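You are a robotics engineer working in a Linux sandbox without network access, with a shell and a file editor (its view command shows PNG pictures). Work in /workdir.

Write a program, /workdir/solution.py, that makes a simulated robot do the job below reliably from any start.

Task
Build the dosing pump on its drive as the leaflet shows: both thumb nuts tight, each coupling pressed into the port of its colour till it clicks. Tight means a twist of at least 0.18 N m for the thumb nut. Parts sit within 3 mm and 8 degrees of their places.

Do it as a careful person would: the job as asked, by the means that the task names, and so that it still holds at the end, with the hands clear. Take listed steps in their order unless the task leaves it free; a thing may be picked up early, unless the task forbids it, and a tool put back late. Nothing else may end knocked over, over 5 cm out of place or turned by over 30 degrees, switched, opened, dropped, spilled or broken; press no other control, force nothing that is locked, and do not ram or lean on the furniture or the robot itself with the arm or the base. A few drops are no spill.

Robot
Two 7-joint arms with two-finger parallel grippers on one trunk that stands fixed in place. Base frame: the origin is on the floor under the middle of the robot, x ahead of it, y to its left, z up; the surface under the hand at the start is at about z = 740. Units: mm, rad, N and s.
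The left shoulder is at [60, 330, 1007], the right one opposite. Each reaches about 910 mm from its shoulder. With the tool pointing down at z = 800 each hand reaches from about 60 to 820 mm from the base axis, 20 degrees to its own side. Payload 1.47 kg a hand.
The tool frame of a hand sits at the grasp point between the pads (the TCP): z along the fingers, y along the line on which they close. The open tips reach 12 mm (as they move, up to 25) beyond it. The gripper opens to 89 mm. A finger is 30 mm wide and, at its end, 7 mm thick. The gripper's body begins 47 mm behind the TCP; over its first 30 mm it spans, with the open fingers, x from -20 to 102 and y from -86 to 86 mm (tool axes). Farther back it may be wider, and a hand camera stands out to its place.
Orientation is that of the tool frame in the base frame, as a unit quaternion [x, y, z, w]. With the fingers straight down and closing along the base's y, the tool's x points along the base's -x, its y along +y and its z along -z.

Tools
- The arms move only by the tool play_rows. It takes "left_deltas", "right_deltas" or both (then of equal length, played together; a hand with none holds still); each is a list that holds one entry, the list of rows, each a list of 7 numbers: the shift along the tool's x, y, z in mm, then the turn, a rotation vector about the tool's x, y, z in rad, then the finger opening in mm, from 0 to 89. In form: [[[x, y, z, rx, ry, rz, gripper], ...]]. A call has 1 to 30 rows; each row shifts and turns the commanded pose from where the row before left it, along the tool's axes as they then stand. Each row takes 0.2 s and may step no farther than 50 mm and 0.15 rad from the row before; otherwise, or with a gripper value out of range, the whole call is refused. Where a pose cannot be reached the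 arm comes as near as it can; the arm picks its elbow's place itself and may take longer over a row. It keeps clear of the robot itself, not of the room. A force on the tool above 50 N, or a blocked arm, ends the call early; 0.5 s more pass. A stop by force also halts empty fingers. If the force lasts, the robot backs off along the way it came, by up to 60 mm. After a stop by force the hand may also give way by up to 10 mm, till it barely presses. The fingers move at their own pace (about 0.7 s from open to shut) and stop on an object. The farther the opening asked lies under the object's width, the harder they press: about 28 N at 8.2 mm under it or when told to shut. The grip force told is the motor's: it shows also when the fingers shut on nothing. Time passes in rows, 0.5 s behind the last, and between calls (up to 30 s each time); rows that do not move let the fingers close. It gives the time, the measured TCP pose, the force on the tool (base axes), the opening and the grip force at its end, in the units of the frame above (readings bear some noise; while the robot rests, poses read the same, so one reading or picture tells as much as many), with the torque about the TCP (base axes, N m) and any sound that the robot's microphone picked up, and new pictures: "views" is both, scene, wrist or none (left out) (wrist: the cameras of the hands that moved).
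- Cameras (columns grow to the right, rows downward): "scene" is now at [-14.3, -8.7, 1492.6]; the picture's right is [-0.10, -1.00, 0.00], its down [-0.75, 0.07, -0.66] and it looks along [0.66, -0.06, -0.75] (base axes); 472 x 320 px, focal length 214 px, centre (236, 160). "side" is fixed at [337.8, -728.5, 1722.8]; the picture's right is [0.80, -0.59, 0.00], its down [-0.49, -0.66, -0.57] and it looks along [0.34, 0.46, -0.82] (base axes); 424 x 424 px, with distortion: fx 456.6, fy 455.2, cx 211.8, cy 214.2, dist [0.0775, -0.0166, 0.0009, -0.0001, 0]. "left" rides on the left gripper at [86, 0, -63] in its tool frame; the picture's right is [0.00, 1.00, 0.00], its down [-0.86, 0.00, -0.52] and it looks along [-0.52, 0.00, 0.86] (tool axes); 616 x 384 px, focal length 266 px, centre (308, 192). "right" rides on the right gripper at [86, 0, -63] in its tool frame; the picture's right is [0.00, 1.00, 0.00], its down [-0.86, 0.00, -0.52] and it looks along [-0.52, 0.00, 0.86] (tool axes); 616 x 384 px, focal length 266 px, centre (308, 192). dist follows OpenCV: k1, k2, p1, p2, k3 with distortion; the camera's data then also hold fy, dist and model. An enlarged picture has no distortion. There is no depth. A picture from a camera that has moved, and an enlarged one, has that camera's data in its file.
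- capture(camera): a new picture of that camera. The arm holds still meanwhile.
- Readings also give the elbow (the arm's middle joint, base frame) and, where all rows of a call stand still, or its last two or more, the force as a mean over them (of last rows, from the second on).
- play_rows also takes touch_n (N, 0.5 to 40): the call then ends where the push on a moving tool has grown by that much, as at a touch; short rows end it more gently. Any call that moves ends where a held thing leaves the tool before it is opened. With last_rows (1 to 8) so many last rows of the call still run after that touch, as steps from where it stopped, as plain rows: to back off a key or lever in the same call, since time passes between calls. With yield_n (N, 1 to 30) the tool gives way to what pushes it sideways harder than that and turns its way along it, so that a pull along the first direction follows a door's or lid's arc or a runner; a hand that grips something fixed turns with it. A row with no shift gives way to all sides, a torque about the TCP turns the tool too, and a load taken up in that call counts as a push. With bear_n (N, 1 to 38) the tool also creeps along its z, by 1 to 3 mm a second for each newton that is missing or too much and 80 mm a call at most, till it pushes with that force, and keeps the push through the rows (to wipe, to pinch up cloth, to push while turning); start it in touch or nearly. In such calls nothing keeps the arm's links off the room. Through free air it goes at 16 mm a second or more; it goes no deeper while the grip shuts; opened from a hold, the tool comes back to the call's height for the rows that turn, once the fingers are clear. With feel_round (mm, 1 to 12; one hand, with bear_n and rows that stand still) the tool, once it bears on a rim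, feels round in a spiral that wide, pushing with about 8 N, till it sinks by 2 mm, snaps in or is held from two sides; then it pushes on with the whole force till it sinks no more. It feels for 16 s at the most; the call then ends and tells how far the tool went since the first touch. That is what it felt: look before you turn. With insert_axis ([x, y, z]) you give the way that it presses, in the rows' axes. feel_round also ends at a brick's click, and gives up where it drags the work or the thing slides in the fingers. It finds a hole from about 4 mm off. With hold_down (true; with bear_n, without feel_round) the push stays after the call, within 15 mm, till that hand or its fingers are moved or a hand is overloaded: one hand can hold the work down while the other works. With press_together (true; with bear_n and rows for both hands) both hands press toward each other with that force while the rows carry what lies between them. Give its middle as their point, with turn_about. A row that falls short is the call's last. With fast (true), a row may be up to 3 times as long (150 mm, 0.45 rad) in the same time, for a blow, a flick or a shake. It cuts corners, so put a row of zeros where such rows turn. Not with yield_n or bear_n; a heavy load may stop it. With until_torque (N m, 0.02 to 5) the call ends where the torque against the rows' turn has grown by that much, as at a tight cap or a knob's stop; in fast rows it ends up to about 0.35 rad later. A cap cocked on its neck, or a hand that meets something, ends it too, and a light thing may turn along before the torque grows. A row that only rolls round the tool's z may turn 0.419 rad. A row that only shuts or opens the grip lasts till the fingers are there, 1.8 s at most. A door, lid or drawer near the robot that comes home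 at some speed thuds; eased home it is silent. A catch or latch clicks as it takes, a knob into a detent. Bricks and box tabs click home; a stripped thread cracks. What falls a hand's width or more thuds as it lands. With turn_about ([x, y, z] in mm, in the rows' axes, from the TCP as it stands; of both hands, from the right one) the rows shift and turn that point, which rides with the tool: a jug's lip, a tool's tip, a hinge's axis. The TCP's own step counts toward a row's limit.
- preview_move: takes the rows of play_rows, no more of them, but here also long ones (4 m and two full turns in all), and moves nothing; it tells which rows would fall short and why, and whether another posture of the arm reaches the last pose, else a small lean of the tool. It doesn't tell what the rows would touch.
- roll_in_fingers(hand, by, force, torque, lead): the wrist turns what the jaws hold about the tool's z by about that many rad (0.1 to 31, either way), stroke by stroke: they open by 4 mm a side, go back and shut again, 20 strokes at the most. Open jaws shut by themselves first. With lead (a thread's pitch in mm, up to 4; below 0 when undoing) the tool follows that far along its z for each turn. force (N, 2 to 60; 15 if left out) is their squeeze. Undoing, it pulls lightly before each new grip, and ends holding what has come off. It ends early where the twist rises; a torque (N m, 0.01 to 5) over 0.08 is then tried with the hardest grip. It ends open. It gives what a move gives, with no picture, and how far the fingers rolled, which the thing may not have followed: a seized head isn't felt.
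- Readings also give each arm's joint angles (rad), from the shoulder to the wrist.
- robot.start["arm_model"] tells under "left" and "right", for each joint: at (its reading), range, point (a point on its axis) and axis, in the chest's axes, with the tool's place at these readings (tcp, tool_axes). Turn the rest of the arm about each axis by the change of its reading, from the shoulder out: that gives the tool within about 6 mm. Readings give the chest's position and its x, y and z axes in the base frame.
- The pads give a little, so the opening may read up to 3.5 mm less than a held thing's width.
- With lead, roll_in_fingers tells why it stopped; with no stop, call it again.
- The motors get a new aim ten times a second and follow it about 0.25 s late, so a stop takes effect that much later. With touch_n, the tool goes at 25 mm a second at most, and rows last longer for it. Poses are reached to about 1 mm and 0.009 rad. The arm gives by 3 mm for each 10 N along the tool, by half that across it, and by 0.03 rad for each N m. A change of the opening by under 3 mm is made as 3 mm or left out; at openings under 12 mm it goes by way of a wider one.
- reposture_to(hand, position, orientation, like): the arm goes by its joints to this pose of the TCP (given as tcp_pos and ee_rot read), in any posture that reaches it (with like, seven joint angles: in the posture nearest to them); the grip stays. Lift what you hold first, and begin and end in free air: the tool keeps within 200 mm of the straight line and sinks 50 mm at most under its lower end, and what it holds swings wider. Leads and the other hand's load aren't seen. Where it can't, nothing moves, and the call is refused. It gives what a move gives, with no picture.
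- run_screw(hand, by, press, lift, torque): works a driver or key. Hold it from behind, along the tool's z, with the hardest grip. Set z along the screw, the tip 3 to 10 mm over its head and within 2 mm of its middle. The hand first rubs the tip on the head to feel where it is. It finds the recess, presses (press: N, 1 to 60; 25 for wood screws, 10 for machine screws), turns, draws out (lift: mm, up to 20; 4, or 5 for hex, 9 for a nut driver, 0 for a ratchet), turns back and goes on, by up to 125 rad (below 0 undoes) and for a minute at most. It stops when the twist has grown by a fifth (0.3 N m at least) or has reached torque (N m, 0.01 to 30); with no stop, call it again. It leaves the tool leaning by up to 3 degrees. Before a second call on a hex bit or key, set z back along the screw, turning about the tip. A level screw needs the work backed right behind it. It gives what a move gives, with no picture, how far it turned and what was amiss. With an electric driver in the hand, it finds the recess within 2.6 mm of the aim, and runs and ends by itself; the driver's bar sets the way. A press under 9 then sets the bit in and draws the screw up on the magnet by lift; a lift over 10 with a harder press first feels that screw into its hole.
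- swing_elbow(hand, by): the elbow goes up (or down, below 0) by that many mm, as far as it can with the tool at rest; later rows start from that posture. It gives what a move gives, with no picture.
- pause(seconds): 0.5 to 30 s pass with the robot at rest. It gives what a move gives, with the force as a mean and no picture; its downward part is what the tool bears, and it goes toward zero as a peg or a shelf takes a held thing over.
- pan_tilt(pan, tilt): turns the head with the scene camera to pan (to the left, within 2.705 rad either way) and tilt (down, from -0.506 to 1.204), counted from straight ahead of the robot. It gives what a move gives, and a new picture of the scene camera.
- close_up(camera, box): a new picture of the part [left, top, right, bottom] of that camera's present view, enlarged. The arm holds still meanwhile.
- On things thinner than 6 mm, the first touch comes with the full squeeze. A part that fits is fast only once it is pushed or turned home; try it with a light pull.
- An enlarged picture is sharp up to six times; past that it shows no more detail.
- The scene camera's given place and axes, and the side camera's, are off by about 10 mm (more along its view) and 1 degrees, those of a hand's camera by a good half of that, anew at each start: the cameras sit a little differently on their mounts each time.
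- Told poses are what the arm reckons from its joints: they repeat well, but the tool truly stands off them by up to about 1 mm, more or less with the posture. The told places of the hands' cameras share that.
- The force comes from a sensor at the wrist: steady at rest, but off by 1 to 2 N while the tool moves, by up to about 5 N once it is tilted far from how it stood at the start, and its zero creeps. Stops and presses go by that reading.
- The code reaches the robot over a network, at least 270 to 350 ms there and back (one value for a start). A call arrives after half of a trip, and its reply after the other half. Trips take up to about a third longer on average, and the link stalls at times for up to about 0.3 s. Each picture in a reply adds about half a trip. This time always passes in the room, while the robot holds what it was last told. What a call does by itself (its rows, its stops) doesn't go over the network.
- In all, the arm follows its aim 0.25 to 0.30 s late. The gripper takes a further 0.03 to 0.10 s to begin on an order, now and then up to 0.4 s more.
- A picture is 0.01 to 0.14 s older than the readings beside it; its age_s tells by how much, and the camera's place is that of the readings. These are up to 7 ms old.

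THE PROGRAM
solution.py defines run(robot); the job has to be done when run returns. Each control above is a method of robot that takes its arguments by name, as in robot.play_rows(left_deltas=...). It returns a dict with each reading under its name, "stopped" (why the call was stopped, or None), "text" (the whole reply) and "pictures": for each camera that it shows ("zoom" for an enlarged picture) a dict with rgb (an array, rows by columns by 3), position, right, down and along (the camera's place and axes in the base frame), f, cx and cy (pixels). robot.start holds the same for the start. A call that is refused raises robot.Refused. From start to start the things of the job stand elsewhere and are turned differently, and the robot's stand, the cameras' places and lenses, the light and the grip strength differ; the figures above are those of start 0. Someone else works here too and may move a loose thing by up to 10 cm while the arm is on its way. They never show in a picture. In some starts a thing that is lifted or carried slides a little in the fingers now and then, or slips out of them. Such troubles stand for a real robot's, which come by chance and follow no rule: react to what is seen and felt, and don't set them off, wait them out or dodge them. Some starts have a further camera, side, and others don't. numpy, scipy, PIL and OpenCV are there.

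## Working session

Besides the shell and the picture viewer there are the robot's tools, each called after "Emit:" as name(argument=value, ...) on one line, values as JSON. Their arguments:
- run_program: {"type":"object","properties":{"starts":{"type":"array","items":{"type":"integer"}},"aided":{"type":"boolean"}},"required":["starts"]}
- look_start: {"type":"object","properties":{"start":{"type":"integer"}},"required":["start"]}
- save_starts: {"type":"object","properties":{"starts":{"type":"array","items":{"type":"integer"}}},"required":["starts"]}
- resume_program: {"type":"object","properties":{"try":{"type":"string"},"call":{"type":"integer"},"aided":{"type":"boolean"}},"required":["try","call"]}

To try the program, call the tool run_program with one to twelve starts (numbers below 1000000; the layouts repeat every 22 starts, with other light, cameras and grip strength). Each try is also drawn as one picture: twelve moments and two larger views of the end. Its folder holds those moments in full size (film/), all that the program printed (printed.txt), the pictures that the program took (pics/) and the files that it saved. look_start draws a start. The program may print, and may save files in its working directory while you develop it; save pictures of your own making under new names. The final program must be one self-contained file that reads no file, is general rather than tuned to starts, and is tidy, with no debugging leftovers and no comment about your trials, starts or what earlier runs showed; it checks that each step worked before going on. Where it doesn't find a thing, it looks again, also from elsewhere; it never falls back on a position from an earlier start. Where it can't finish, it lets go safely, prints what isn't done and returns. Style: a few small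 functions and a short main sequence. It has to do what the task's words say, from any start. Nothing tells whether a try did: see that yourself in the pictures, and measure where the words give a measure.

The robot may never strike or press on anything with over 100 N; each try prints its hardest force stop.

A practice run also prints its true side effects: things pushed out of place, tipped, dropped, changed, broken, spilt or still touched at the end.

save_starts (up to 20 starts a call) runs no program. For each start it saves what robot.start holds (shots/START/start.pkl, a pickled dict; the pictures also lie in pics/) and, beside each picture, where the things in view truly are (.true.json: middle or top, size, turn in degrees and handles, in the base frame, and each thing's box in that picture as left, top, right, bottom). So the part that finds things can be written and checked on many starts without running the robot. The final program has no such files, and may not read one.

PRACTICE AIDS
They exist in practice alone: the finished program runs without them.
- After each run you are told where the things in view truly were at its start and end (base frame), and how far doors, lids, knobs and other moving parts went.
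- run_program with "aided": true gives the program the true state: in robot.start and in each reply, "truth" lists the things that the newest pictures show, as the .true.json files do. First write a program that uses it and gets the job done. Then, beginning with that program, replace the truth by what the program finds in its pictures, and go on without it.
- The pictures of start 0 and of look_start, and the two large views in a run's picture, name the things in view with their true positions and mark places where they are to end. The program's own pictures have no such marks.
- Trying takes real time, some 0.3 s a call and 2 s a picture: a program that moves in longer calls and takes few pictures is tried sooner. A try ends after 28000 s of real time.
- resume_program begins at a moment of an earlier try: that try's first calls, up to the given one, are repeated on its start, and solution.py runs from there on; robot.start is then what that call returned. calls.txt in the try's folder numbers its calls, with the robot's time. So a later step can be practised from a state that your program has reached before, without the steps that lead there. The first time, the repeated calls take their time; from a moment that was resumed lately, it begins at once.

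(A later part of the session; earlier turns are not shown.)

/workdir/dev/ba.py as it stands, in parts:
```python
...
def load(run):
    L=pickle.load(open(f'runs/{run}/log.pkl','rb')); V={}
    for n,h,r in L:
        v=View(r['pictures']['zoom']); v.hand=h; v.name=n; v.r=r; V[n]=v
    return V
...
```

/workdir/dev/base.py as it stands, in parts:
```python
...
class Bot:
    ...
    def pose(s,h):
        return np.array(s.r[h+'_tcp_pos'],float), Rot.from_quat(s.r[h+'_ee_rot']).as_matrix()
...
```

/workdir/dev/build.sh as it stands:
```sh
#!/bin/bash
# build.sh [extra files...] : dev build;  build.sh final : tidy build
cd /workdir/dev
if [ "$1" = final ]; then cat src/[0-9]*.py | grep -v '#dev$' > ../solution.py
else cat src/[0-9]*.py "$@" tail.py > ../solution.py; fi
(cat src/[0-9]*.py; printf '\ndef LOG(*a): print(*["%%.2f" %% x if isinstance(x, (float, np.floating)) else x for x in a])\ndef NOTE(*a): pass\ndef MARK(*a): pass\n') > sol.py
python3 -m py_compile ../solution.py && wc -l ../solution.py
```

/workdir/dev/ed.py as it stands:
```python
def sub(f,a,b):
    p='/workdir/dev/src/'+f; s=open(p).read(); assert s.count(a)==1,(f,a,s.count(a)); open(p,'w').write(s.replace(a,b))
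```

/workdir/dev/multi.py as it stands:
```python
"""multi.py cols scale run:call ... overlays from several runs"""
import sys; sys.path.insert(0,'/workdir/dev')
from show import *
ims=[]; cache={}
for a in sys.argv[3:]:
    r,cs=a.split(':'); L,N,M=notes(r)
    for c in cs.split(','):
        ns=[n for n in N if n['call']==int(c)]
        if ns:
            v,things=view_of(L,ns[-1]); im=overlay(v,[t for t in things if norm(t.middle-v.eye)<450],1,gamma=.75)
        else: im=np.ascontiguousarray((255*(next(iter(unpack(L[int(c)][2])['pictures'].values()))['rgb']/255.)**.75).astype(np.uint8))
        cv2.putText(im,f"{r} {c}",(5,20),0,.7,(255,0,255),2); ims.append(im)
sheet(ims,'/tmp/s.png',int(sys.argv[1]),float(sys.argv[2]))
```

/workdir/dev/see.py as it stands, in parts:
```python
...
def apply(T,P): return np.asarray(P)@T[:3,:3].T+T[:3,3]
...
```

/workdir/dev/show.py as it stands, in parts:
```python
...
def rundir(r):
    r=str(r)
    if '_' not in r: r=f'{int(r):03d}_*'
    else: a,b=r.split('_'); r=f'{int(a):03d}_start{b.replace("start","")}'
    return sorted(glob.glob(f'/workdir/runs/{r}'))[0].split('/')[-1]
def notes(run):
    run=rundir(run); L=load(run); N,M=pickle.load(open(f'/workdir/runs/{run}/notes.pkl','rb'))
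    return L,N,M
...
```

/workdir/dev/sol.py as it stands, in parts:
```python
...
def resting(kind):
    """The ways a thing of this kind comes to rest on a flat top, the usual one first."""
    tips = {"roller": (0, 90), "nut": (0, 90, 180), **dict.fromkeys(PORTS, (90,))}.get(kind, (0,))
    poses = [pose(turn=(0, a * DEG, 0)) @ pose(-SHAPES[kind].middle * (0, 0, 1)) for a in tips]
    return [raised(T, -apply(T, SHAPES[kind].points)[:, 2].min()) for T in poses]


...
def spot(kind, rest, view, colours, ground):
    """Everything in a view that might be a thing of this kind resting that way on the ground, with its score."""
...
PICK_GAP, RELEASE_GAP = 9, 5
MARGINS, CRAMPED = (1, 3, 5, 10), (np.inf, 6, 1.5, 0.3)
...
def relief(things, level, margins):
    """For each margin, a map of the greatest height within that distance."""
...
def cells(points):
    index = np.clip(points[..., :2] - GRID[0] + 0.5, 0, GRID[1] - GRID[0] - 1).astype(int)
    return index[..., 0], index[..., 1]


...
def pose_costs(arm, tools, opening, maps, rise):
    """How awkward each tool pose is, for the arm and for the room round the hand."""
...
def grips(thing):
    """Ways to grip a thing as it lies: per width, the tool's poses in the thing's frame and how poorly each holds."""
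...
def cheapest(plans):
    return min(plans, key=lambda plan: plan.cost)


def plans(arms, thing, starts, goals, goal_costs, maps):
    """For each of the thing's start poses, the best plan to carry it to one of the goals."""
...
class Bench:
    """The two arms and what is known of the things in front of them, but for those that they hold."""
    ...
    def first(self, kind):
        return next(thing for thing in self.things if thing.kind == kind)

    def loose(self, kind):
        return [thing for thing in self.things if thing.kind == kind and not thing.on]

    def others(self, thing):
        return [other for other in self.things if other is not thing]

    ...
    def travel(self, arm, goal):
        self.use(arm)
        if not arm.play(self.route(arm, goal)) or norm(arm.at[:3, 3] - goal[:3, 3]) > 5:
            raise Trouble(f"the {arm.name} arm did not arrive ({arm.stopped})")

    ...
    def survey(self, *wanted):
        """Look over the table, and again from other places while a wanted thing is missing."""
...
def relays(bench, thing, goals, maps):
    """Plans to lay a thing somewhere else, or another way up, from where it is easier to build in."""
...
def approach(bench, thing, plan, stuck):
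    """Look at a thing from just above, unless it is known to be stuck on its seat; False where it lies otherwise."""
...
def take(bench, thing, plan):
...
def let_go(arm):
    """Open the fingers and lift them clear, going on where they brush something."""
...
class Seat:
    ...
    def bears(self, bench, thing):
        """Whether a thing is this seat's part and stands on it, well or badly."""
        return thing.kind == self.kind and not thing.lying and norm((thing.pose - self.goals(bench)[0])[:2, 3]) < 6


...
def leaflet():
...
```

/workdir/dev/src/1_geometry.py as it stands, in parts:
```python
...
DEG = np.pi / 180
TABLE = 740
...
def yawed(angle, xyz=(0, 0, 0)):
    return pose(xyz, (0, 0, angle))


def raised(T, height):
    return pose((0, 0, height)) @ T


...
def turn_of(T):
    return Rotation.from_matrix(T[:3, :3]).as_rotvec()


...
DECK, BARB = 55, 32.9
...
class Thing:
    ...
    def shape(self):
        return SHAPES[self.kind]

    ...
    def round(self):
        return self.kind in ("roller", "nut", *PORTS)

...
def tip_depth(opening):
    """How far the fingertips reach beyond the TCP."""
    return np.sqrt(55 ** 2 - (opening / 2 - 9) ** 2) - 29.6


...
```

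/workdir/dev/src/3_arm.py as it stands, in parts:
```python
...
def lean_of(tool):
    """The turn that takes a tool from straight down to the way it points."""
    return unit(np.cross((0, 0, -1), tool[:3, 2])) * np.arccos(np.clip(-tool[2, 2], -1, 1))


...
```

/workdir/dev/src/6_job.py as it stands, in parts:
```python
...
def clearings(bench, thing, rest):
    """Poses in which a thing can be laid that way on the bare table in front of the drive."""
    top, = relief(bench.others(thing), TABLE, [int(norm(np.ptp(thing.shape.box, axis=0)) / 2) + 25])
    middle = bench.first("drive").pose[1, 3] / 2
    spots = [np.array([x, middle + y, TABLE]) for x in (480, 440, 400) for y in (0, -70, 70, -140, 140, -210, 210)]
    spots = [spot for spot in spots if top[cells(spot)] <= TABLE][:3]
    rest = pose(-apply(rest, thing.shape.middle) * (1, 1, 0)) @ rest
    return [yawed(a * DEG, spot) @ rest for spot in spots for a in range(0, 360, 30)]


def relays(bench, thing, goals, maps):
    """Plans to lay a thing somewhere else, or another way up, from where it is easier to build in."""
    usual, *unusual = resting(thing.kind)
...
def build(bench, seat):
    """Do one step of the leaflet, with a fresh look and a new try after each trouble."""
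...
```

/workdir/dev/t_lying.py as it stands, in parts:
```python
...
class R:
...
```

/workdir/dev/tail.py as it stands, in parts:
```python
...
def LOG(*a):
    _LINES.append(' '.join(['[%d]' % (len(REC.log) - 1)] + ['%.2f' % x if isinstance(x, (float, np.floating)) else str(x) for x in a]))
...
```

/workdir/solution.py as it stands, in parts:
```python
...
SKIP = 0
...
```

```bash
cd /workdir; cat > /tmp/t4.py <<'E'
import sys,time; sys.path.insert(0,'/workdir/dev')
from t_lying import *
rng=np.random.default_rng(0)
for run,n in (('039_start25',25),('032_start20',20),('032_start21',21),('032_start24',24),('032_start26',26),('031_start19',19)):
    N,M=pickle.load(open(f'/workdir/runs/{run}/notes.pkl','rb'))
    b=Bench(R(n))
    for kind,step,idx,rests in (('roller',4,(1,2,3,4),(1,)),('nut',10,(9,10),(1,2))):
      for k in idx:
       for r in rests:
        seat=leaflet()[k]; out=[]
        for trial in range(3):
            b.things=[Thing(*t) for t in M[step]['things']]; b.things=[t for t in b.things if not seat.bears(b,t)]
            d=b.first('drive').pose
            t=Thing(kind,yawed(rng.uniform(0,6.3),(rng.uniform(380,460),d[1,3]+rng.uniform(-200,300),TABLE))@resting(kind)[r]); b.things.append(t)
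            maps, goals = relief(b.others(t), TABLE, MARGINS), seat.goals(b, seat.stop)
            direct, = plans(b.arms, t, [t.pose], goals, 0, maps)
            out.append((round(float(direct.cost),1), round(float(cheapest(relays(b,t,goals,maps)).cost),1) if k in (1,9) else '-'))
        print(n,d[:2,3],round(turn_of(d)[2]/DEG),kind,np.round(seat.at[:2]),r,out,flush=True)
E
OMP_NUM_THREADS=1 timeout 570 python3 /tmp/t4.py 2>&1 | cut -c1-170
```

```text
25 [660.22 -10.  ] 0 roller [16. 16.] 1 [(inf, 18.0), (inf, 17.9), (inf, 18.5)]
25 [660.22 -10.  ] 0 roller [-16.  16.] 1 [(5.3, '-'), (5.7, '-'), (4.9, '-')]
25 [660.22 -10.  ] 0 roller [-16. -16.] 1 [(inf, '-'), (5.7, '-'), (15.2, '-')]
25 [660.22 -10.  ] 0 roller [ 16. -16.] 1 [(inf, '-'), (inf, '-'), (inf, '-')]
25 [660.93 -10.3 ] 0 nut [ 0 58] 1 [(3.1, 11.5), (2.4, 10.7), (2.5, 10.7)]
25 [660.93 -10.3 ] 0 nut [ 0 58] 2 [(inf, 12.1), (inf, 12.2), (inf, 12.3)]
25 [660.93 -10.3 ] 0 nut [  0 -58] 1 [(2.8, '-'), (3.7, '-'), (4.0, '-')]
25 [660.93 -10.3 ] 0 nut [  0 -58] 2 [(inf, '-'), (inf, '-'), (inf, '-')]
20 [ 610.3  -108.99] 0 roller [16. 16.] 1 [(inf, 19.3), (inf, 18.2), (inf, 17.8)]
20 [ 610.3  -108.99] 0 roller [-16.  16.] 1 [(7.6, '-'), (6.5, '-'), (5.9, '-')]
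20 [ 610.3  -108.99] 0 roller [-16. -16.] 1 [(inf, '-'), (5.1, '-'), (5.4, '-')]
20 [ 610.3  -108.99] 0 roller [ 16. -16.] 1 [(inf, '-'), (inf, '-'), (inf, '-')]
20 [ 610.61 -109.34] 0 nut [ 0 58] 1 [(3.2, 10.3), (4.0, 10.3), (1.6, 10.3)]
20 [ 610.61 -109.34] 0 nut [ 0 58] 2 [(inf, 12.1), (inf, 12.2), (inf, 12.3)]
20 [ 610.61 -109.34] 0 nut [  0 -58] 1 [(4.2, '-'), (2.2, '-'), (3.2, '-')]
20 [ 610.61 -109.34] 0 nut [  0 -58] 2 [(inf, '-'), (inf, '-'), (inf, '-')]
21 [ 609.75 -209.05] 0 roller [16. 16.] 1 [(inf, inf), (inf, 17.9), (inf, inf)]
21 [ 609.75 -209.05] 0 roller [-16.  16.] 1 [(10.8, '-'), (7.0, '-'), (7.8, '-')]
21 [ 609.75 -209.05] 0 roller [-16. -16.] 1 [(10.2, '-'), (13.5, '-'), (14.2, '-')]
21 [ 609.75 -209.05] 0 roller [ 16. -16.] 1 [(inf, '-'), (inf, '-'), (inf, '-')]
21 [ 609.32 -209.53] 0 nut [ 0 58] 1 [(5.6, 10.8), (4.9, 15.7), (2.4, 11.7)]
21 [ 609.32 -209.53] 0 nut [ 0 58] 2 [(inf, 12.3), (inf, 15.5), (inf, 12.5)]
21 [ 609.32 -209.53] 0 nut [  0 -58] 1 [(7.6, '-'), (4.9, '-'), (1.0, '-')]
21 [ 609.32 -209.53] 0 nut [  0 -58] 2 [(inf, '-'), (inf, '-'), (inf, '-')]
24 [ 609.73 -159.94] 0 roller [16. 16.] 1 [(inf, 19.7), (inf, 19.2), (inf, 17.9)]
24 [ 609.73 -159.94] 0 roller [-16.  16.] 1 [(16.6, '-'), (inf, '-'), (8.5, '-')]
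24 [ 609.73 -159.94] 0 roller [-16. -16.] 1 [(9.4, '-'), (7.1, '-'), (inf, '-')]
24 [ 609.73 -159.94] 0 roller [ 16. -16.] 1 [(inf, '-'), (inf, '-'), (inf, '-')]
24 [ 610.19 -158.92] 0 nut [ 0 58] 1 [(4.2, inf), (2.8, 13.1), (1.4, 10.2)]
24 [ 610.19 -158.92] 0 nut [ 0 58] 2 [(inf, 14.8), (inf, 13.0), (inf, 12.7)]
24 [ 610.19 -158.92] 0 nut [  0 -58] 1 [(4.0, '-'), (1.2, '-'), (1.4, '-')]
24 [ 610.19 -158.92] 0 nut [  0 -58] 2 [(inf, '-'), (inf, '-'), (inf, '-')]
26 [659.58  -9.37] 0 roller [16. 16.] 1 [(inf, 18.5), (inf, 18.0), (inf, 22.2)]
26 [659.58  -9.37] 0 roller [-16.  16.] 1 [(5.1, '-'), (6.0, '-'), (inf, '-')]
26 [659.58  -9.37] 0 roller [-16. -16.] 1 [(inf, '-'), (inf, '-'), (5.3, '-')]
26 [659.58  -9.37] 0 roller [ 16. -16.] 1 [(inf, '-'), (inf, '-'), (inf, '-')]
26 [659.78  -9.7 ] 1 nut [ 0 58] 1 [(3.6, 10.3), (3.1, 10.4), (3.5, 10.3)]
26 [659.78  -9.7 ] 1 nut [ 0 58] 2 [(inf, 12.4), (inf, 12.2), (inf, 17.3)]
26 [659.78  -9.7 ] 1 nut [  0 -58] 1 [(2.0, '-'), (3.6, '-'), (3.9, '-')]
26 [659.78  -9.7 ] 1 nut [  0 -58] 2 [(inf, '-'), (inf, '-'), (inf, '-')]
19 [ 609.21 -109.26] 0 roller [16. 16.] 1 [(inf, 18.0), (inf, 22.6), (inf, 24.7)]
19 [ 609.21 -109.26] 0 roller [-16.  16.] 1 [(6.5, '-'), (6.4, '-'), (12.5, '-')]
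19 [ 609.21 -109.26] 0 roller [-16. -16.] 1 [(7.6, '-'), (7.5, '-'), (5.9, '-')]
19 [ 609.21 -109.26] 0 roller [ 16. -16.] 1 [(16.4, '-'), (inf, '-'), (15.0, '-')]
```

```bash
cd /workdir/dev; cat > /tmp/e.py <<'E'
from ed import sub
sub('6_job.py','''    """Poses in which a thing can be laid that way on the bare table in front of the drive."""
    top, = relief(bench.others(thing), TABLE, [int(norm(np.ptp(thing.shape.box, axis=0)) / 2) + 25])
    middle = bench.first("drive").pose[1, 3] / 2
    spots = [np.array([x, middle + y, TABLE]) for x in (480, 440, 400) for y in (0, -70, 70, -140, 140, -210, 210)]
    spots = [spot for spot in spots if top[cells(spot)] <= TABLE][:3]
''','''    """Poses in which a thing can be laid that way on the bare table in front of the drive.

    A lying roller is too low to be stood up there; on the drive's deck the tipped hand has room.
    """
    drive, room = bench.first("drive").pose, int(norm(np.ptp(thing.shape.box, axis=0)) / 2) + 25
    spots = [(x, drive[1, 3] / 2 + y, TABLE) for x in (480, 440, 400) for y in (0, -70, 70, -140, 140, -210, 210)]
    if thing.kind == "roller" and thing.lying:
        spots, room = apply(drive, [(-58, y, DECK) for y in (32, -32, 0)]), 12
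    top, = relief(bench.others(thing), TABLE, [room])
    spots = [spot for spot in np.array(spots) if top[cells(spot)] < spot[2] + 2][:3]
''')
E
PYTHONPATH=. python3 /tmp/e.py; ./build.sh; cd ..;  cat > /tmp/t4.py <<'E'
import sys,time; sys.path.insert(0,'/workdir/dev')
from t_lying import *
rng=np.random.default_rng(0)
for run,n in (('039_start25',25),('032_start20',20),('032_start21',21),('032_start24',24)):
    N,M=pickle.load(open(f'/workdir/runs/{run}/notes.pkl','rb'))
    b=Bench(R(n)); seat=leaflet()[4]; kind='roller'
    for trial in range(6):
            b.things=[Thing(*t) for t in M[4]['things']]; b.things=[t for t in b.things if not seat.bears(b,t)]
            d=b.first('drive').pose; top,=relief(b.things,TABLE,[14])
            while 1:
                p=np.array((rng.uniform(380,800),d[1,3]+rng.uniform(-200,400),TABLE))
                if top[cells(p)]<=TABLE: break
            t=Thing(kind,yawed(rng.uniform(0,6.3),p)@resting(kind)[1]); b.things.append(t)
            maps, goals = relief(b.others(t), TABLE, MARGINS), seat.goals(b, seat.stop); t0=time.time()
            pl=cheapest(relays(b,t,goals,maps))
            print(n,(p-d[:3,3]).round(),round(float(pl.cost),1),*([pl.arm.name,(pl.goal-d)[:3,3].round(),round(norm(lean_of(pl.start@pl.grip))/DEG),round(norm(lean_of(pl.goal@pl.grip))/DEG),apply(inv(pl.grip),t.shape.middle)-(0,0,tip_depth(18))] if pl.arm else []),round(time.time()-t0),flush=True)
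E
OMP_NUM_THREADS=1 timeout 570 python3 /tmp/t4.py 2>&1 | cut -c1-170
```

```text
1520 ../solution.py
25 [-263. -190.    1.] 12.9 left [-58.  32.  54.] 10 80 [-10.76   0.    -2.9 ] 9
25 [103. 164.   1.] inf 8
25 [-52. 361.   1.] 11.8 left [-58.  32.  54.] 15 75 [-6.87 -0.   -1.91] 8
25 [-279.  314.    1.] 14.3 left [-58.  32.  54.] 15 75 [-6.87 -0.   -1.91] 8
25 [ 82. 125.   1.] 13.2 left [-58.  32.  54.] 15 75 [-6.87 -0.   -1.91] 8
25 [-103. -183.    1.] 12.1 right [-58. -32.  55.] 10 80 [-10.76   0.    -2.9 ] 9
20 [189. 389.  -1.] 18.1 left [-58.  32.  55.] 15 75 [-9.67 -0.   -1.16] 8
20 [ 43. 213.  -1.] 17.3 right [-58. -32.  55.] 15 75 [-9.67  0.   -1.16] 8
20 [-174.  233.   -1.] 15.6 right [-58. -32.  55.] 10 80 [-10.76   0.    -2.9 ] 9
20 [-100.   92.   -1.] 29.0 right [-58.  32.  61.] 0 90 [-9.  -0.  -3.9] 8
20 [162.  15.  -1.] 17.2 right [-58. -32.  61.] 25 65 [ 0.96 -0.   -1.11] 8
20 [-95. 157.  -1.] 13.5 right [-58. -32.  55.] 10 80 [-10.76  -0.    -2.9 ] 9
21 [-65. 334.   1.] 13.9 left [-58.  -0.  55.] 10 80 [-10.76  -0.    -2.9 ] 7
21 [  32. -150.    1.] 12.3 right [-58.  32.  55.] 10 80 [-10.76  -0.    -2.9 ] 7
21 [101. -56.   1.] 12.8 right [-58.  32.  55.] 10 80 [-10.76   0.    -2.9 ] 6
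21 [-205.    2.    1.] 13.8 right [-58.  32.  55.] 10 80 [-10.76  -0.    -2.9 ] 7
21 [-41. 278.   1.] 12.6 right [-58.  32.  55.] 10 80 [-10.76   0.    -2.9 ] 7
21 [-208.   43.    1.] 13.5 right [-58.  32.  55.] 10 80 [-10.76   0.    -2.9 ] 7
24 [-192.  148.    1.] 13.4 right [-58.  32.  55.] 0 90 [-12.   -0.   -3.9] 8
24 [-185.  177.    1.] 13.4 right [-58.  32.  55.] 0 90 [-12.    0.   -3.9] 8
24 [-45. 373.   1.] 15.9 right [-58.  32.  61.] 25 65 [ 0.96  0.   -1.11] 7
24 [-51. 172.   1.] 13.2 right [-58.  32.  55.] 0 90 [-12.   -0.   -3.9] 9
24 [ -7. 271.   1.] 14.6 right [-58. -32.  55.] 10 80 [-10.76  -0.    -2.9 ] 8
24 [ 162. -131.    1.] 23.3 right [-58. -32.  55.] 10 80 [-10.76  -0.    -2.9 ] 7
```

```bash
cd /workdir; cat > /tmp/t5.py <<'E'
import sys,time; sys.path.insert(0,'/workdir/dev')
from t_lying import *
for run,n in (('039_start25',25),('032_start20',20),('032_start21',21)):
    N,M=pickle.load(open(f'/workdir/runs/{run}/notes.pkl','rb'))
    b=Bench(R(n)); seat=leaflet()[4]; kind='roller'
    b.things=[Thing(*t) for t in M[4]['things']]; b.things=[t for t in b.things if not seat.bears(b,t)]
    d=b.first('drive').pose; t=Thing(kind,yawed(0,(400,0,TABLE))@resting(kind)[1])
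    maps=relief(b.things,TABLE,MARGINS); w,held,costs=next(grips(t))
    mid=np.array([apply(inv(h),t.shape.middle)-(0,0,tip_depth(18)) for h in held]); good=mid[:,2]<-4.5
    for spot in [(-58,32),(-58,-32),(-58,0),(-68,35),(-68,-35),(30,62),(30,-62),(-25,65),(-25,-65),(45,55),(45,-55)]:
        stops=np.array([yawed(a*DEG,apply(d,(*spot,DECK))) for a in range(0,360,30)]); o=[]
        for arm in b.arms:
          for drop in (0,3):
            pl=pose_costs(arm,raised(stops,drop)[:,None]@held[good],w+RELEASE_GAP,maps,20).min(0)+costs[good]; j=pl.argmin()
            o.append(f'{arm.name[0]}{drop} {pl[j]:.1f} {mid[good][j][[0,2]].round()}' if np.isfinite(pl[j]) else '-')
        print(n,spot,*o,sep='  ')
E
OMP_NUM_THREADS=1 timeout 570 python3 /tmp/t5.py 2>&1 | cut -c1-170
```

```text
25  (-58, 32)  l0 9.3 [-12.  -7.]  l3 7.5 [-12.  -7.]  -  r3 7.1 [-12.  -7.]
25  (-58, -32)  -  l3 6.8 [-12.  -7.]  -  r3 7.8 [-12.  -7.]
25  (-58, 0)  -  l3 7.2 [-12.  -7.]  r0 15.6 [-12.  -7.]  r3 7.4 [-12.  -7.]
25  (-68, 35)  -  l3 7.6 [-12.  -7.]  -  r3 7.1 [-12.  -7.]
25  (-68, -35)  -  l3 6.8 [-12.  -7.]  -  r3 7.9 [-12.  -7.]
25  (30, 62)  l0 8.2 [-12.  -7.]  l3 6.8 [-9. -7.]  -  -
25  (30, -62)  -  -  -  -
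25  (-25, 65)  l0 8.8 [-12.  -7.]  l3 7.5 [-9. -7.]  -  r3 6.5 [-12.  -7.]
25  (-25, -65)  l0 6.6 [-12.  -7.]  l3 5.3 [-9. -7.]  -  -
25  (45, 55)  -  -  -  -
25  (45, -55)  -  -  -  -
20  (-58, 32)  -  l3 8.4 [-12.  -7.]  -  r3 6.4 [-12.  -7.]
20  (-58, -32)  -  -  -  -
20  (-58, 0)  -  l3 16.2 [-12.  -7.]  -  r3 6.7 [-12.  -7.]
20  (-68, 35)  -  -  -  r3 6.4 [-12.  -7.]
20  (-68, -35)  -  -  -  -
20  (30, 62)  l0 9.0 [-12.  -7.]  l3 7.6 [-9. -7.]  -  -
20  (30, -62)  -  -  r0 8.4 [-12.  -7.]  r3 7.1 [-9. -7.]
20  (-25, 65)  l0 8.4 [-9. -7.]  l3 8.3 [-9. -7.]  r0 6.4 [-12.  -7.]  r3 5.1 [-9. -7.]
20  (-25, -65)  -  -  -  -
20  (45, 55)  -  l3 6.9 [-12.  -7.]  r0 15.4 [-12.  -7.]  r3 14.1 [-9. -7.]
20  (45, -55)  -  -  r0 6.5 [-12.  -7.]  r3 5.1 [-9. -7.]
21  (-58, 32)  -  l3 8.3 [-12.  -7.]  -  r3 6.6 [-12.  -7.]
21  (-58, -32)  -  -  -  -
21  (-58, 0)  -  l3 7.8 [-12.  -7.]  -  r3 14.0 [-12.  -7.]
21  (-68, 35)  -  l3 8.3 [-12.  -7.]  -  r3 6.4 [-12.  -7.]
21  (-68, -35)  -  -  -  -
21  (30, 62)  l0 7.7 [-9. -7.]  l3 6.7 [-5. -7.]  -  -
21  (30, -62)  -  -  r0 8.0 [-12.  -7.]  r3 6.7 [-9. -7.]
21  (-25, 65)  l0 9.8 [-12.  -7.]  l3 8.5 [-9. -7.]  -  r3 7.1 [-12.  -7.]
21  (-25, -65)  -  -  r0 7.3 [-9. -7.]  r3 6.4 [-5. -7.]
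21  (45, 55)  l0 6.0 [-9. -7.]  l3 5.6 [-9. -7.]  r0 14.1 [-12.  -7.]  r3 12.8 [-9. -7.]
21  (45, -55)  -  -  r0 7.9 [-12.  -7.]  r3 6.1 [-12.  -7.]
```

```bash
cd /workdir/dev; cat > /tmp/e.py <<'E'
from ed import sub
sub('6_job.py','''[(-58, y, DECK) for y in (32, -32, 0)]), 12''','''[(-58, 32, DECK), (-25, 64, DECK), (-25, -64, DECK)]), 12''')
E
PYTHONPATH=. python3 /tmp/e.py; ./build.sh; cat > resume.py <<'E'
"""resume.py run step -> builds solution.py that goes on after that step; prints try and call"""
import sys,base64,subprocess
from show import *
N,M=pickle.load(open(f'/workdir/runs/{rundir(sys.argv[1])}/notes.pkl','rb')); m=next(m for m in M if m['step']==int(sys.argv[2]))
open('/tmp/res.py','w').write('\nRESUME = %r\n'%base64.b64encode(pickle.dumps(m)))
subprocess.run(['/workdir/dev/build.sh','/tmp/res.py',*sys.argv[3:]]); print(rundir(sys.argv[1]),m['call'])
E
cat > /tmp/one.py <<'E'

_leaflet = leaflet
def leaflet():
    return _leaflet()[:SKIP + 1]
E
python3 resume.py 39_25 3 /tmp/one.py
```

```text
1520 ../solution.py
1526 ../solution.py
039_start25 154
```

Emit:
resume_program(try="039_start25", call=154)

```text
start 25: the program ran to its end; ended at 547 s after 70 calls; force stops 0; side effects: none; picture: runs/040_start25/film.png
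truly, at the start (base frame, mm): pump rotor middle [434.0, -37.0, 753.0], turned -92.0 degrees; pump roller middle [512.0, -49.0, 748.0], turned -16.0 degrees; pump roller middle [751.0, 125.0, 748.0], turned 81.0 degrees; pump roller middle [695.0, 372.0, 748.0], turned 152.0 degrees; pump roller middle [783.0, 178.0, 748.0], turned 10.0 degrees; rotor plate middle [576.0, 432.0, 750.0], turned 6.0 degrees; pump housing middle [680.0, -223.0, 753.0], turned 170.0 degrees; tube cassette middle [851.0, -302.0, 752.0], turned 167.0 degrees; pump cover middle [607.0, -435.0, 750.0], turned 36.0 degrees; thumb nut middle [699.0, 307.0, 749.0], turned 111.0 degrees; thumb nut middle [584.0, 180.0, 749.0], turned 13.0 degrees; inlet coupling middle [686.0, 89.0, 748.0], turned 56.0 degrees; outlet coupling middle [818.0, 352.0, 748.0], turned 11.0 degrees
truly, at the end (base frame, mm): pump rotor middle [660.0, -10.0, 808.0], turned -90.0 degrees; pump roller middle [677.0, -26.0, 807.0], turned 101.0 degrees; pump roller middle [644.0, 6.0, 807.0], turned 66.0 degrees; pump roller middle [677.0, 6.0, 807.0], turned -132.0 degrees; pump roller middle [644.0, -26.0, 807.0], turned -96.0 degrees; rotor plate middle [576.0, 432.0, 750.0], turned 6.0 degrees; pump housing middle [680.0, -223.0, 753.0], turned 170.0 degrees; tube cassette middle [851.0, -302.0, 752.0], turned 167.0 degrees; pump cover middle [607.0, -435.0, 750.0], turned 36.0 degrees; thumb nut middle [699.0, 307.0, 749.0], turned 111.0 degrees; thumb nut middle [584.0, 180.0, 749.0], turned 13.0 degrees; inlet coupling middle [686.0, 89.0, 748.0], turned 56.0 degrees; outlet coupling middle [818.0, 352.0, 748.0], turned 11.0 degrees; coupling holder middle [770.0, 270.0, 751.0], turned -90.0 degrees
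roller, try 1: the roller slipped out of the fingers
calls 71 cpu 30
```

```bash
cd /workdir; grep -v 'seat \|find [^r]\|find rotor' runs/040_start25/dev.txt | cut -c1-130; python3 dev/show.py 40 lifted,hover,fallen 3 0.7
```

```text
[0] nudge roller [557.12 -18.25 747.83] -10.10 [-22.78  85.     0.  ]
[5]   lower 45 left -0.11 [ 0.4  0.1 -0.2] False
[10]   seen -0.12 [535.77  58.33 748.73] [-1.61  0.34 -0.01]
[10]   find roller [(1.43, [554.0, 56.0, 749.0], 0), (0.99, [555.0, 57.0, 748.0], 1)]
[10] roller [554.2   56.12 748.81] right cost 13.55 width 18 lean 10.00 relay
[15]   seen 1.55 [553.87  56.2  748.74] [-0.33  0.08 -0.07]
[17]   grip 17.80 18 [-0.2  0.1  0.2]
[19]   load 0.58 [-0.08  0.04  0.22] [ 0.32  1.07 -0.  ] [0.58 0.57 0.55 0.56 0.58 0.52 0.52]
[20] TROUBLE the roller slipped out of the fingers
[28]   inspect edges 0.14 colours 0.00 height -0.62
[31]   find roller []
[51]   find roller [(1.43, [543.0, 47.0, 746.0], 1), (1.22, [543.0, 47.0, 749.0], 0)]
[52] roller [543.21  47.49 746.41] left cost 3.07 width 18 lean 10.00 direct
[54]   seen 1.34 [541.57  48.07 746.28] [-1.64  0.58 -0.13]
[56]   grip 18.10 18 [ 0.4 -0.3  0.2]
[58]   load 0.63 [-0.55  0.24  0.66] [ 0.05  0.74 -0.  ] [0.63 0.61 0.63 0.59 0.58 0.59 0.57]
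[61]   load 0.57 [-0.67 -0.21  1.6 ] [-0.17  0.29 -0.  ] [0.57 0.57 0.55 0.51 0.08 0.1  0.09]
[61]   change [-0.84 -0.19  0.41] [-0.34 -0.26 -0.25]
[62]   miss [-0.   -0.43  0.95] False
[63]   lower 26.55 left 3.79 [-0.2  0.1  0.6] True
[63]   seated 1.56 [ 0.29  0.94  0.38  1.13 -0.32  0.96 -0.13]
[67]   inspect edges 0.61 colours 1.00 height 2.30
7
```

View /tmp/s.png

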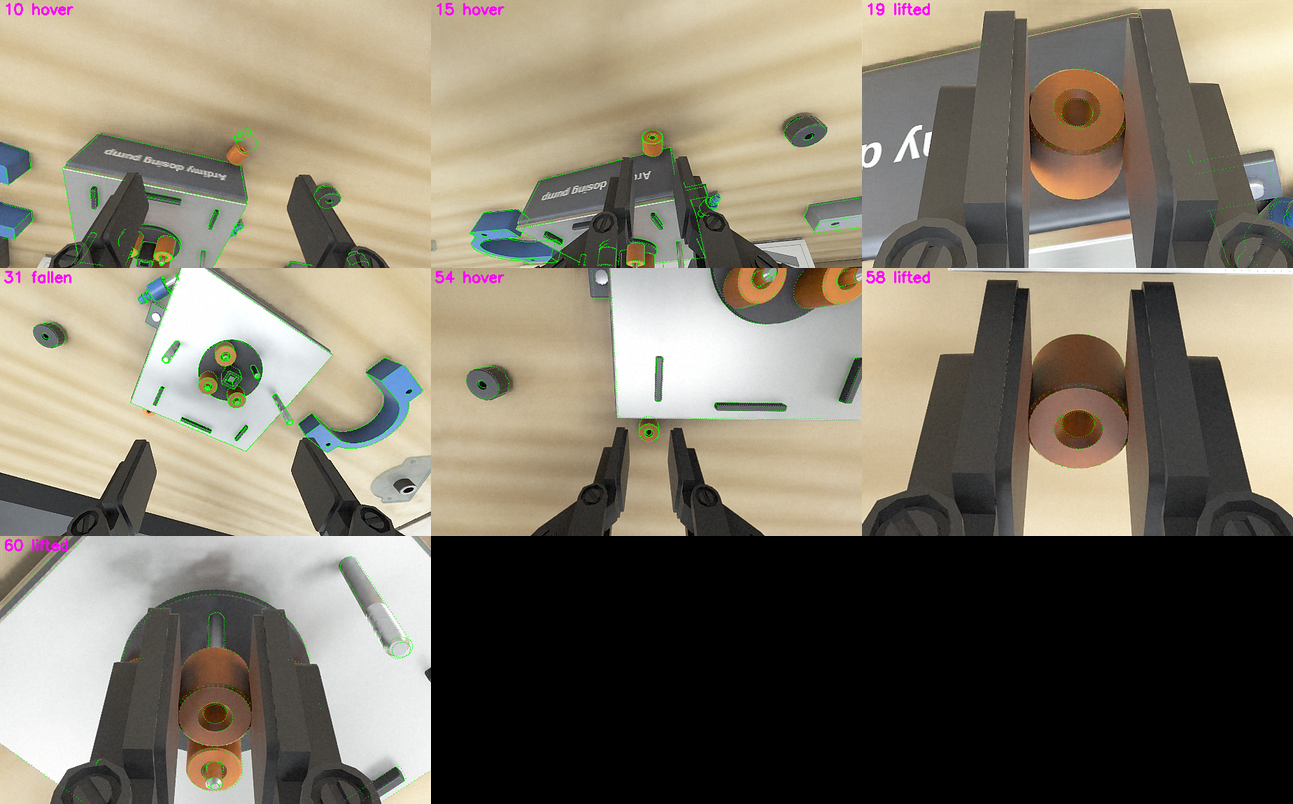

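```bash
cd /workdir/dev; cat > x_tip.py <<'E'

_leaflet, _build, _first = leaflet, build, [True]
def leaflet():
    return _leaflet()[:SKIP + (4 if SKIP < 5 else 2)]
def build(bench, seat):
    if _first.pop() if _first else False:
        for k, thing in enumerate(bench.loose(seat.kind)):
            maps = relief(bench.others(thing), TABLE, MARGINS)
            tilt, up = (65, 2) if seat.kind == 'roller' else ((90, 12), (125, 25))[k]
            rest = pose(turn=(0, tilt * DEG, 0)) @ pose(-thing.shape.middle)
            rest = raised(rest, up - apply(rest, thing.shape.points)[:, 2].min())
            y = bench.first('drive').pose[1, 3]
            stops = [yawed(a * DEG, (440, y + (260, 150, 30, -90)[k], TABLE + h)) @ rest for a in range(0, 360, 30) for h in (0, 6, 15, 30)]
            plan, = plans(bench.arms, thing, [thing.pose], stops, np.tile((0, 6, 15, 30), 12), maps)
            LOG('TIP', plan.cost)
            if plan.arm and approach(bench, thing, plan, False):
                take(bench, thing, plan)
                bench.travel(plan.arm, plan.goal @ inv(plan.arm.held))
                let_go(plan.arm)
        bench.survey(seat.kind)
    _build(bench, seat)
E
python3 resume.py 32_24 0 x_tip.py
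```

```text
1543 ../solution.py
032_start24 50
```

Emit:
resume_program(try="032_start24", call=50)

```text
start 24: the program ran to its end; ended at 1830 s after 514 calls; force stops 0; side effects: none; picture: runs/041_start24/film.png
truly, at the start (base frame, mm): pump rotor middle [576.0, 47.0, 753.0], turned 179.0 degrees; pump roller middle [564.0, 147.0, 748.0], turned 25.0 degrees; pump roller middle [479.0, -50.0, 748.0], turned 80.0 degrees; pump roller middle [652.0, 0.0, 748.0], turned -41.0 degrees; pump roller middle [566.0, 110.0, 748.0], turned 93.0 degrees; rotor plate middle [506.0, 263.0, 750.0], turned 176.0 degrees; pump housing middle [530.0, -366.0, 753.0], turned -23.0 degrees; tube cassette middle [513.0, -543.0, 752.0], turned -80.0 degrees; pump cover middle [818.0, -450.0, 750.0], turned -179.0 degrees; thumb nut middle [437.0, 72.0, 749.0], turned -135.0 degrees; thumb nut middle [703.0, -57.0, 749.0], turned -95.0 degrees; inlet coupling middle [716.0, -234.0, 748.0], turned -26.0 degrees; outlet coupling middle [764.0, 178.0, 748.0], turned 116.0 degrees; coupling holder middle [720.0, 120.0, 751.0], turned -90.0 degrees
truly, at the end (base frame, mm): pump rotor middle [610.0, -160.0, 808.0], turned -177.0 degrees; pump roller middle [686.0, -76.0, 749.0], turned 37.0 degrees; pump roller middle [625.0, -142.0, 807.0], turned 122.0 degrees; pump roller middle [593.0, -144.0, 807.0], turned -60.0 degrees; pump roller middle [606.0, -113.0, 804.0], turned 58.0 degrees; rotor plate middle [506.0, 263.0, 750.0], turned 176.0 degrees; pump housing middle [530.0, -366.0, 753.0], turned -23.0 degrees; tube cassette middle [513.0, -543.0, 752.0], turned -80.0 degrees; pump cover middle [818.0, -450.0, 750.0], turned -179.0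 degrees; thumb nut middle [437.0, 72.0, 749.0], turned -135.0 degrees; thumb nut middle [703.0, -57.0, 749.0], turned -95.0 degrees; inlet coupling middle [716.0, -234.0, 748.0], turned -26.0 degrees; outlet coupling middle [764.0, 178.0, 748.0], turned 116.0 degrees
roller, try 1: the roller is not in the fingers
roller, try 2: no hand gets at the roller
roller, try 3: cannot make out how the roller sits in the fingers
roller, try 4: cannot make out how the roller sits in the fingers
roller, try 1: the roller is not where it was
roller, try 2: no hand gets at the roller
roller, try 3: the roller is not where it was
roller, try 4: the roller is not where it was
roller, try 5: the roller is not where it was
roller, try 6: no hand gets at the roller
roller, try 7: no hand gets at the roller
roller, try 8: no hand gets at the roller
Stopped: gave up on the roller. Not done: roller, roller.
calls 515 cpu 666
```

```bash
cd /workdir; grep -v 'seat \|find [^r]\|find rotor\|lower 45\|miss \|inspect edges 0.1' runs/041_start24/dev.txt | sed 's/\(load [^]]*\][^]]*\]\).*/\1/; s/  */ /g; s/\.0,/,/g; s/\.0\]/]/g' | cut -c1-150 | sed -n '14,$p'
```

```text
[42] seen 1.55 [563.47 146.82 746.62] [-1.11 0.14 -0.02]
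[44] grip 18.00 18 [0.2 0.3 0.2]
[46] load 0.51 [0.09 0.35 0.29] [ 0.12 0.43 -0. ]
[70] find roller [(1.4, [432, -124, 747], 0), (1.4, [443, -244, 748], 0), (1.33, [433, -124, 747], 1), (1.33, [450, -7, 748], 1), (1.3, [444, -243, 74
[71] roller [449.5 -7.38 747.53] right cost 0.97 width 18 lean 0.00 direct
[74] seen 0.99 [448.33 -6.63 747.5 ] [-1.17 0.74 -0.02]
[76] grip 22.90 18 [ 0.1 -0.3 0.4]
[76] TROUBLE the roller is not in the fingers
[103] find roller [(1.5, [449, -7, 748], 0), (1.41, [443, -243, 748], 0), (1.39, [432, -124, 747], 0), (1.33, [433, -124, 747], 1), (1.33, [449, -7, 7
[104] roller [449.3 -7.35 748.26] left cost 10.13 width 18 lean 10.00 relay
[107] seen 1.51 [448.03 -7.64 747.89] [-1.26 -0.29 -0.37]
[109] grip 17.30 18 [-0.2 -0.7 0.4]
[111] load 0.50 [-0.8 0.01 -0.95] [-0.1 -0.12 -0. ]
[113] lower 15 left 3.15 [ 0.6 -0.4 0.9] True
[115] roller [ 443.12 -243.21 747.68] right cost 12.13 width 18 lean 10.00 relay
[120] seen 1.65 [ 441.86 -244.28 747.41] [-1.26 -1.07 -0.27]
[122] grip 17.60 18 [0.5 0. 0.8]
[124] load 0.54 [ 0.39 -0.03 0.25] [ 0.57 -0.45 -0. ]
[127] lower 15 left 15.20 [-0.1 0.5 2. ] True
[129] roller [ 432.34 -123.54 746.68] right cost 12.48 width 18 lean 0.00 relay
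[132] seen 1.65 [ 431.58 -124.05 746.56] [-0.76 -0.52 -0.11]
[134] grip 17.60 18 [ 0.4 -0.3 0.5]
[136] load 0.47 [0.68 0.44 0.08] [-0.71 -0.49 0. ]
[139] lower 15 left 15.00 [0. 1.3 1.3] True
[141] roller [444.45 111.71 747.79] left cost 17.54 width 18 lean 10.00 relay
[145] seen 1.59 [442.99 112.69 747.53] [-1.46 0.97 -0.26]
[147] grip 17.60 18 [ 0.1 -0.5 0.3]
[149] load 0.52 [ 0.54 0.32 -0.4 ] [ 0.31 0.22 -0. ]
[152] lower 15 left 16.79 [-0.4 -0.4 1. ] True
[154] TROUBLE no hand gets at the roller
[163] inspect edges 0.09 colours 0.00 height 8.41
[183] find roller [(1.22, [666, -67, 748], 1), (1.1, [665, -68, 748], 0), (0.65, [593, -59, 748], 1), (0.58, [592, -58, 749], 0)]
[183] find roller [(1.15, [604, -114, 802], 0), (1.02, [1020, -138, 748], 1), (1.01, [1020, -138, 749], 0), (1.01, [604, -115, 801], 1), (1.01, [586, 
[184] roller [586.36 -87.05 800.73] right cost 2.51 width 18 lean 10.00 direct
[186] seen 0.19 [588.91 -90.06 800.77] [ 2.55 -3.01 0.04]
[186] find roller [(0.96, [588, -102, 801], 1), (0.92, [587, -101, 801], 0)]
[186] roller [ 587.93 -101.83 800.59] right cost 5.14 width 18 lean 10.00 direct
[188] seen 0.92 [ 588.22 -100.94 800.65] [0.29 0.89 0.06]
[190] grip 17.60 18 [-0.1 -0.1 0. ]
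[192] load 0.18 [-0.44 0.23 0.25] [ 0.51 0.39 -0. ]
[195] load 0.17 [-1.09 -0.11 0.76] [ 0.59 -2.04 0. ]
[195] TROUBLE cannot make out how the roller sits in the fingers
[198] lower 15 left 10.47 [ 0.1 -0.4 0.1] True
[207] inspect edges 0.09 colours 0.00 height 8.06
[226] find roller [(1.24, [666, -67, 748], 1), (1.18, [665, -67, 748], 0), (0.59, [595, -63, 747], 1), (0.46, [592, -62, 749], 0)]
[226] find roller [(1.1, [588, -101, 801], 1), (1.1, [1023, -134, 748], 1), (1.08, [606, -113, 802], 0), (1, [1023, -137, 749], 0), (0.93, [607, -112,
[227] roller [ 588.04 -101.34 801.28] right cost 6.20 width 18 lean 10.00 direct
[229] seen 0.99 [ 587.75 -100.18 801.3 ] [-0.29 1.16 0.02]
[231] grip 17.30 18 [-0.1 -0.3 0.6]
[233] load 0.11 [8.36 0.12 9.52] [ 0.21 10.08 0.01]
[236] load 0.16 [ 0.36 -0.34 -0.08] [-0.3 0.01 -0. ]
[236] TROUBLE cannot make out how the roller sits in the fingers
[239] lower 15 left 13.26 [ 0.1 -0.3 0.5] True
[267] find roller [(1.41, [522, -69, 747], 1), (1.24, [666, -67, 748], 1), (1.14, [666, -67, 748], 0), (1.12, [522, -68, 749], 0)]
[267] find roller [(1.31, [585, -99, 801], 1), (1.26, [606, -113, 802], 0), (1.11, [585, -100, 802], 0), (1.08, [1022, -134, 748], 1), (1.06, [522, -6
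[268] roller [521.7 -68.77 746.53] right cost 2.73 width 18 lean 0.00 direct
[270] seen 1.22 [521.3 -69.48 746.64] [-0.41 -0.71 0.11]
[272] grip 17.60 18 [-0.3 -0.1 0.3]
[274] load 0.60 [-0.64 0.3 0.75] [0.05 0.53 0. ]
[277] load 0.55 [ 1.51 0.05 -0.7 ] [0.24 2.65 0.01]
[277] change [ 1.66 0.74 -0.76] [-0.12 -2.82 0.1 ]
[279] lower 27.79 left 3.77 [-0.4 -0.9 0.3] True
[279] seated 0.49 [ 0.2 0.65 0.15 1.54 -0.1 1.01 0.11]
[283] inspect edges 0.50 colours 0.98 height 1.58
[283] roller [585.14 -98.88 801.13] right cost 3.93 width 18 lean 10.00 direct
[285] seen 1.17 [583.23 -99.08 801.09] [-1.91 -0.19 -0.05]
[287] grip 17.30 18 [0. 0. 0.7]
[289] load 0.65 [-0.16 0.02 0.18] [0.08 0.64 0. ]
[292] load 0.57 [ 0.45 -0.06 -0.14] [ 0.1 -0.34 0. ]
[292] change [ 0.11 -0.4 -0.64] [-0.11 0.33 0.12]
[294] lower 27.72 left 23.18 [ 0. -0.5 0.7] True
[294] seated 20.01 [0.23 0.54 0.1 1.63 0.05 1.12 0.55]
[295] pushed -0.18 [-3.1 -1.4 12.1]
[300] inspect edges 0.51 colours 0.94 height 0.29
[300] roller [665.62 -66.73 747.72] right cost 12.81 width 18 lean 10.00 direct
[302] seen 0.54 [665.91 -66.73 747.72] [ 0.3 -0. -0. ]
[302] find roller [(0.7, [664, -69, 749], 0), (0.56, [666, -67, 748], 1)]
[302] TROUBLE the roller is not where it was
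[310] inspect edges 0.06 colours 0.00 height 2.67
[329] find roller [(1.23, [666, -67, 748], 1), (1.12, [665, -67, 748], 0)]
[329] find roller [(1.2, [606, -113, 802], 0), (1.09, [1022, -133, 748], 1), (1.03, [606, -112, 801], 1), (0.97, [1022, -136, 749], 0), (0.89, [1025, 
[330] roller [665.56 -66.85 747.79] right cost 13.59 width 18 lean 10.00 direct
[332] seen 0.85 [665.85 -66.68 747.71] [ 0.29 0.17 -0.07]
[332] find roller [(1.21, [664, -67, 749], 0), (0.83, [666, -66, 748], 1)]
[332] nudge roller [664.29 -67.37 748.96] -23.99 [31.88 -8.54 0. ]
[342] seen 1.04 [686.02 -75.57 748.07] [-2.97 -1.52 0.03]
[342] TROUBLE no hand gets at the roller
[350] inspect edges 0.06 colours 0.00 height 2.54
[369] find roller [(1.18, [687, -75, 747], 1), (1.15, [687, -76, 748], 0)]
[369] find roller [(1.23, [606, -113, 802], 0), (1.06, [1021, -134, 748], 1), (1, [607, -112, 801], 1), (1, [1024, -135, 749], 0), (0.83, [1022, -368,
[370] roller [687.22 -75.45 747.22] right cost 10.63 width 18 lean 0.00 direct
[372] seen 0.59 [687.41 -74.44 747.19] [ 0.19 1.01 -0.03]
[372] find roller [(0.78, [686, -75, 749], 0), (0.55, [688, -74, 748], 1)]
[372] TROUBLE the roller is not where it was
[380] inspect edges 0.07 colours 0.00 height 2.80
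[399] find roller [(1.16, [687, -75, 747], 1), (1.14, [687, -75, 748], 0)]
[399] find roller [(1.18, [607, -113, 802], 0), (1.07, [1024, -134, 748], 1), (1.04, [607, -112, 801], 1), (0.99, [1024, -134, 749], 0), (0.85, [1024,
[400] roller [687.06 -75.28 747. ] right cost 18.63 width 18 lean 0.00 direct
[402] seen 0.63 [686.78 -74.58 746.92] [-0.28 0.71 -0.09]
[402] find roller [(0.64, [687, -74, 748], 1), (0.6, [687, -76, 749], 0)]
[402] TROUBLE the roller is not where it was
[410] inspect edges 0.06 colours 0.00 height 2.32
[429] find roller [(1.17, [687, -76, 747], 1), (1.16, [687, -75, 748], 0)]
[429] find roller [(1.21, [606, -113, 802], 0), (1.04, [1023, -135, 748], 1), (1.01, [1023, -135, 749], 0), (1.01, [606, -112, 801], 1), (0.86, [1022,
[430] roller [687.16 -75.64 747.18] right cost 20.75 width 18 lean 15.00 direct
[432] seen 0.71 [687.01 -74.7 747.13] [-0.15 0.94 -0.05]
[432] find roller [(0.83, [687, -74, 749], 0), (0.7, [687, -75, 748], 1)]
[432] TROUBLE the roller is not where it was
[440] inspect edges 0.07 colours 0.00 height 2.73
[459] find roller [(1.16, [687, -75, 748], 0), (1.16, [687, -75, 747], 1)]
[459] find roller [(1.04, [607, -112, 801], 1), (1.03, [1022, -135, 748], 1), (0.99, [606, -115, 801], 0), (0.96, [1023, -135, 749], 0), (0.84, [1021,
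[460] roller [ 606.62 -112.17 801.2 ] right cost 2.74 width 18 lean 15.00 direct
[462] seen 0.86 [ 606.68 -113.51 801.2 ] [ 0.06 -1.33 0. ]
[462] find roller [(1.42, [605, -111, 801], 0), (0.94, [605, -110, 801], 1)]
[462] TROUBLE no hand gets at the roller
[470] inspect edges 0.07 colours 0.00 height 2.63
[489] find roller [(1.18, [687, -75, 747], 1), (1.17, [687, -75, 748], 0)]
[489] find roller [(1.23, [606, -113, 802], 0), (1.06, [1023, -134, 748], 1), (0.99, [606, -112, 801], 1), (0.97, [1024, -136, 749], 0), (0.85, [1023,
[490] TROUBLE no hand gets at the roller
[494] inspect edges 0.07 colours 0.00 height 6.25
[513] find roller [(1.16, [687, -75, 747], 1), (1.09, [686, -75, 748], 0)]
[513] find roller [(1.22, [606, -113, 802], 0), (1.05, [606, -113, 802], 1), (1.02, [1021, -137, 748], 1), (0.99, [1021, -138, 749], 0), (0.82, [1024,
[514] TROUBLE no hand gets at the roller
```

```bash
cd /workdir; python3 dev/multi.py 3 0.75 41_24:74,302,372,192,432,462
```

```text
(no output)
```

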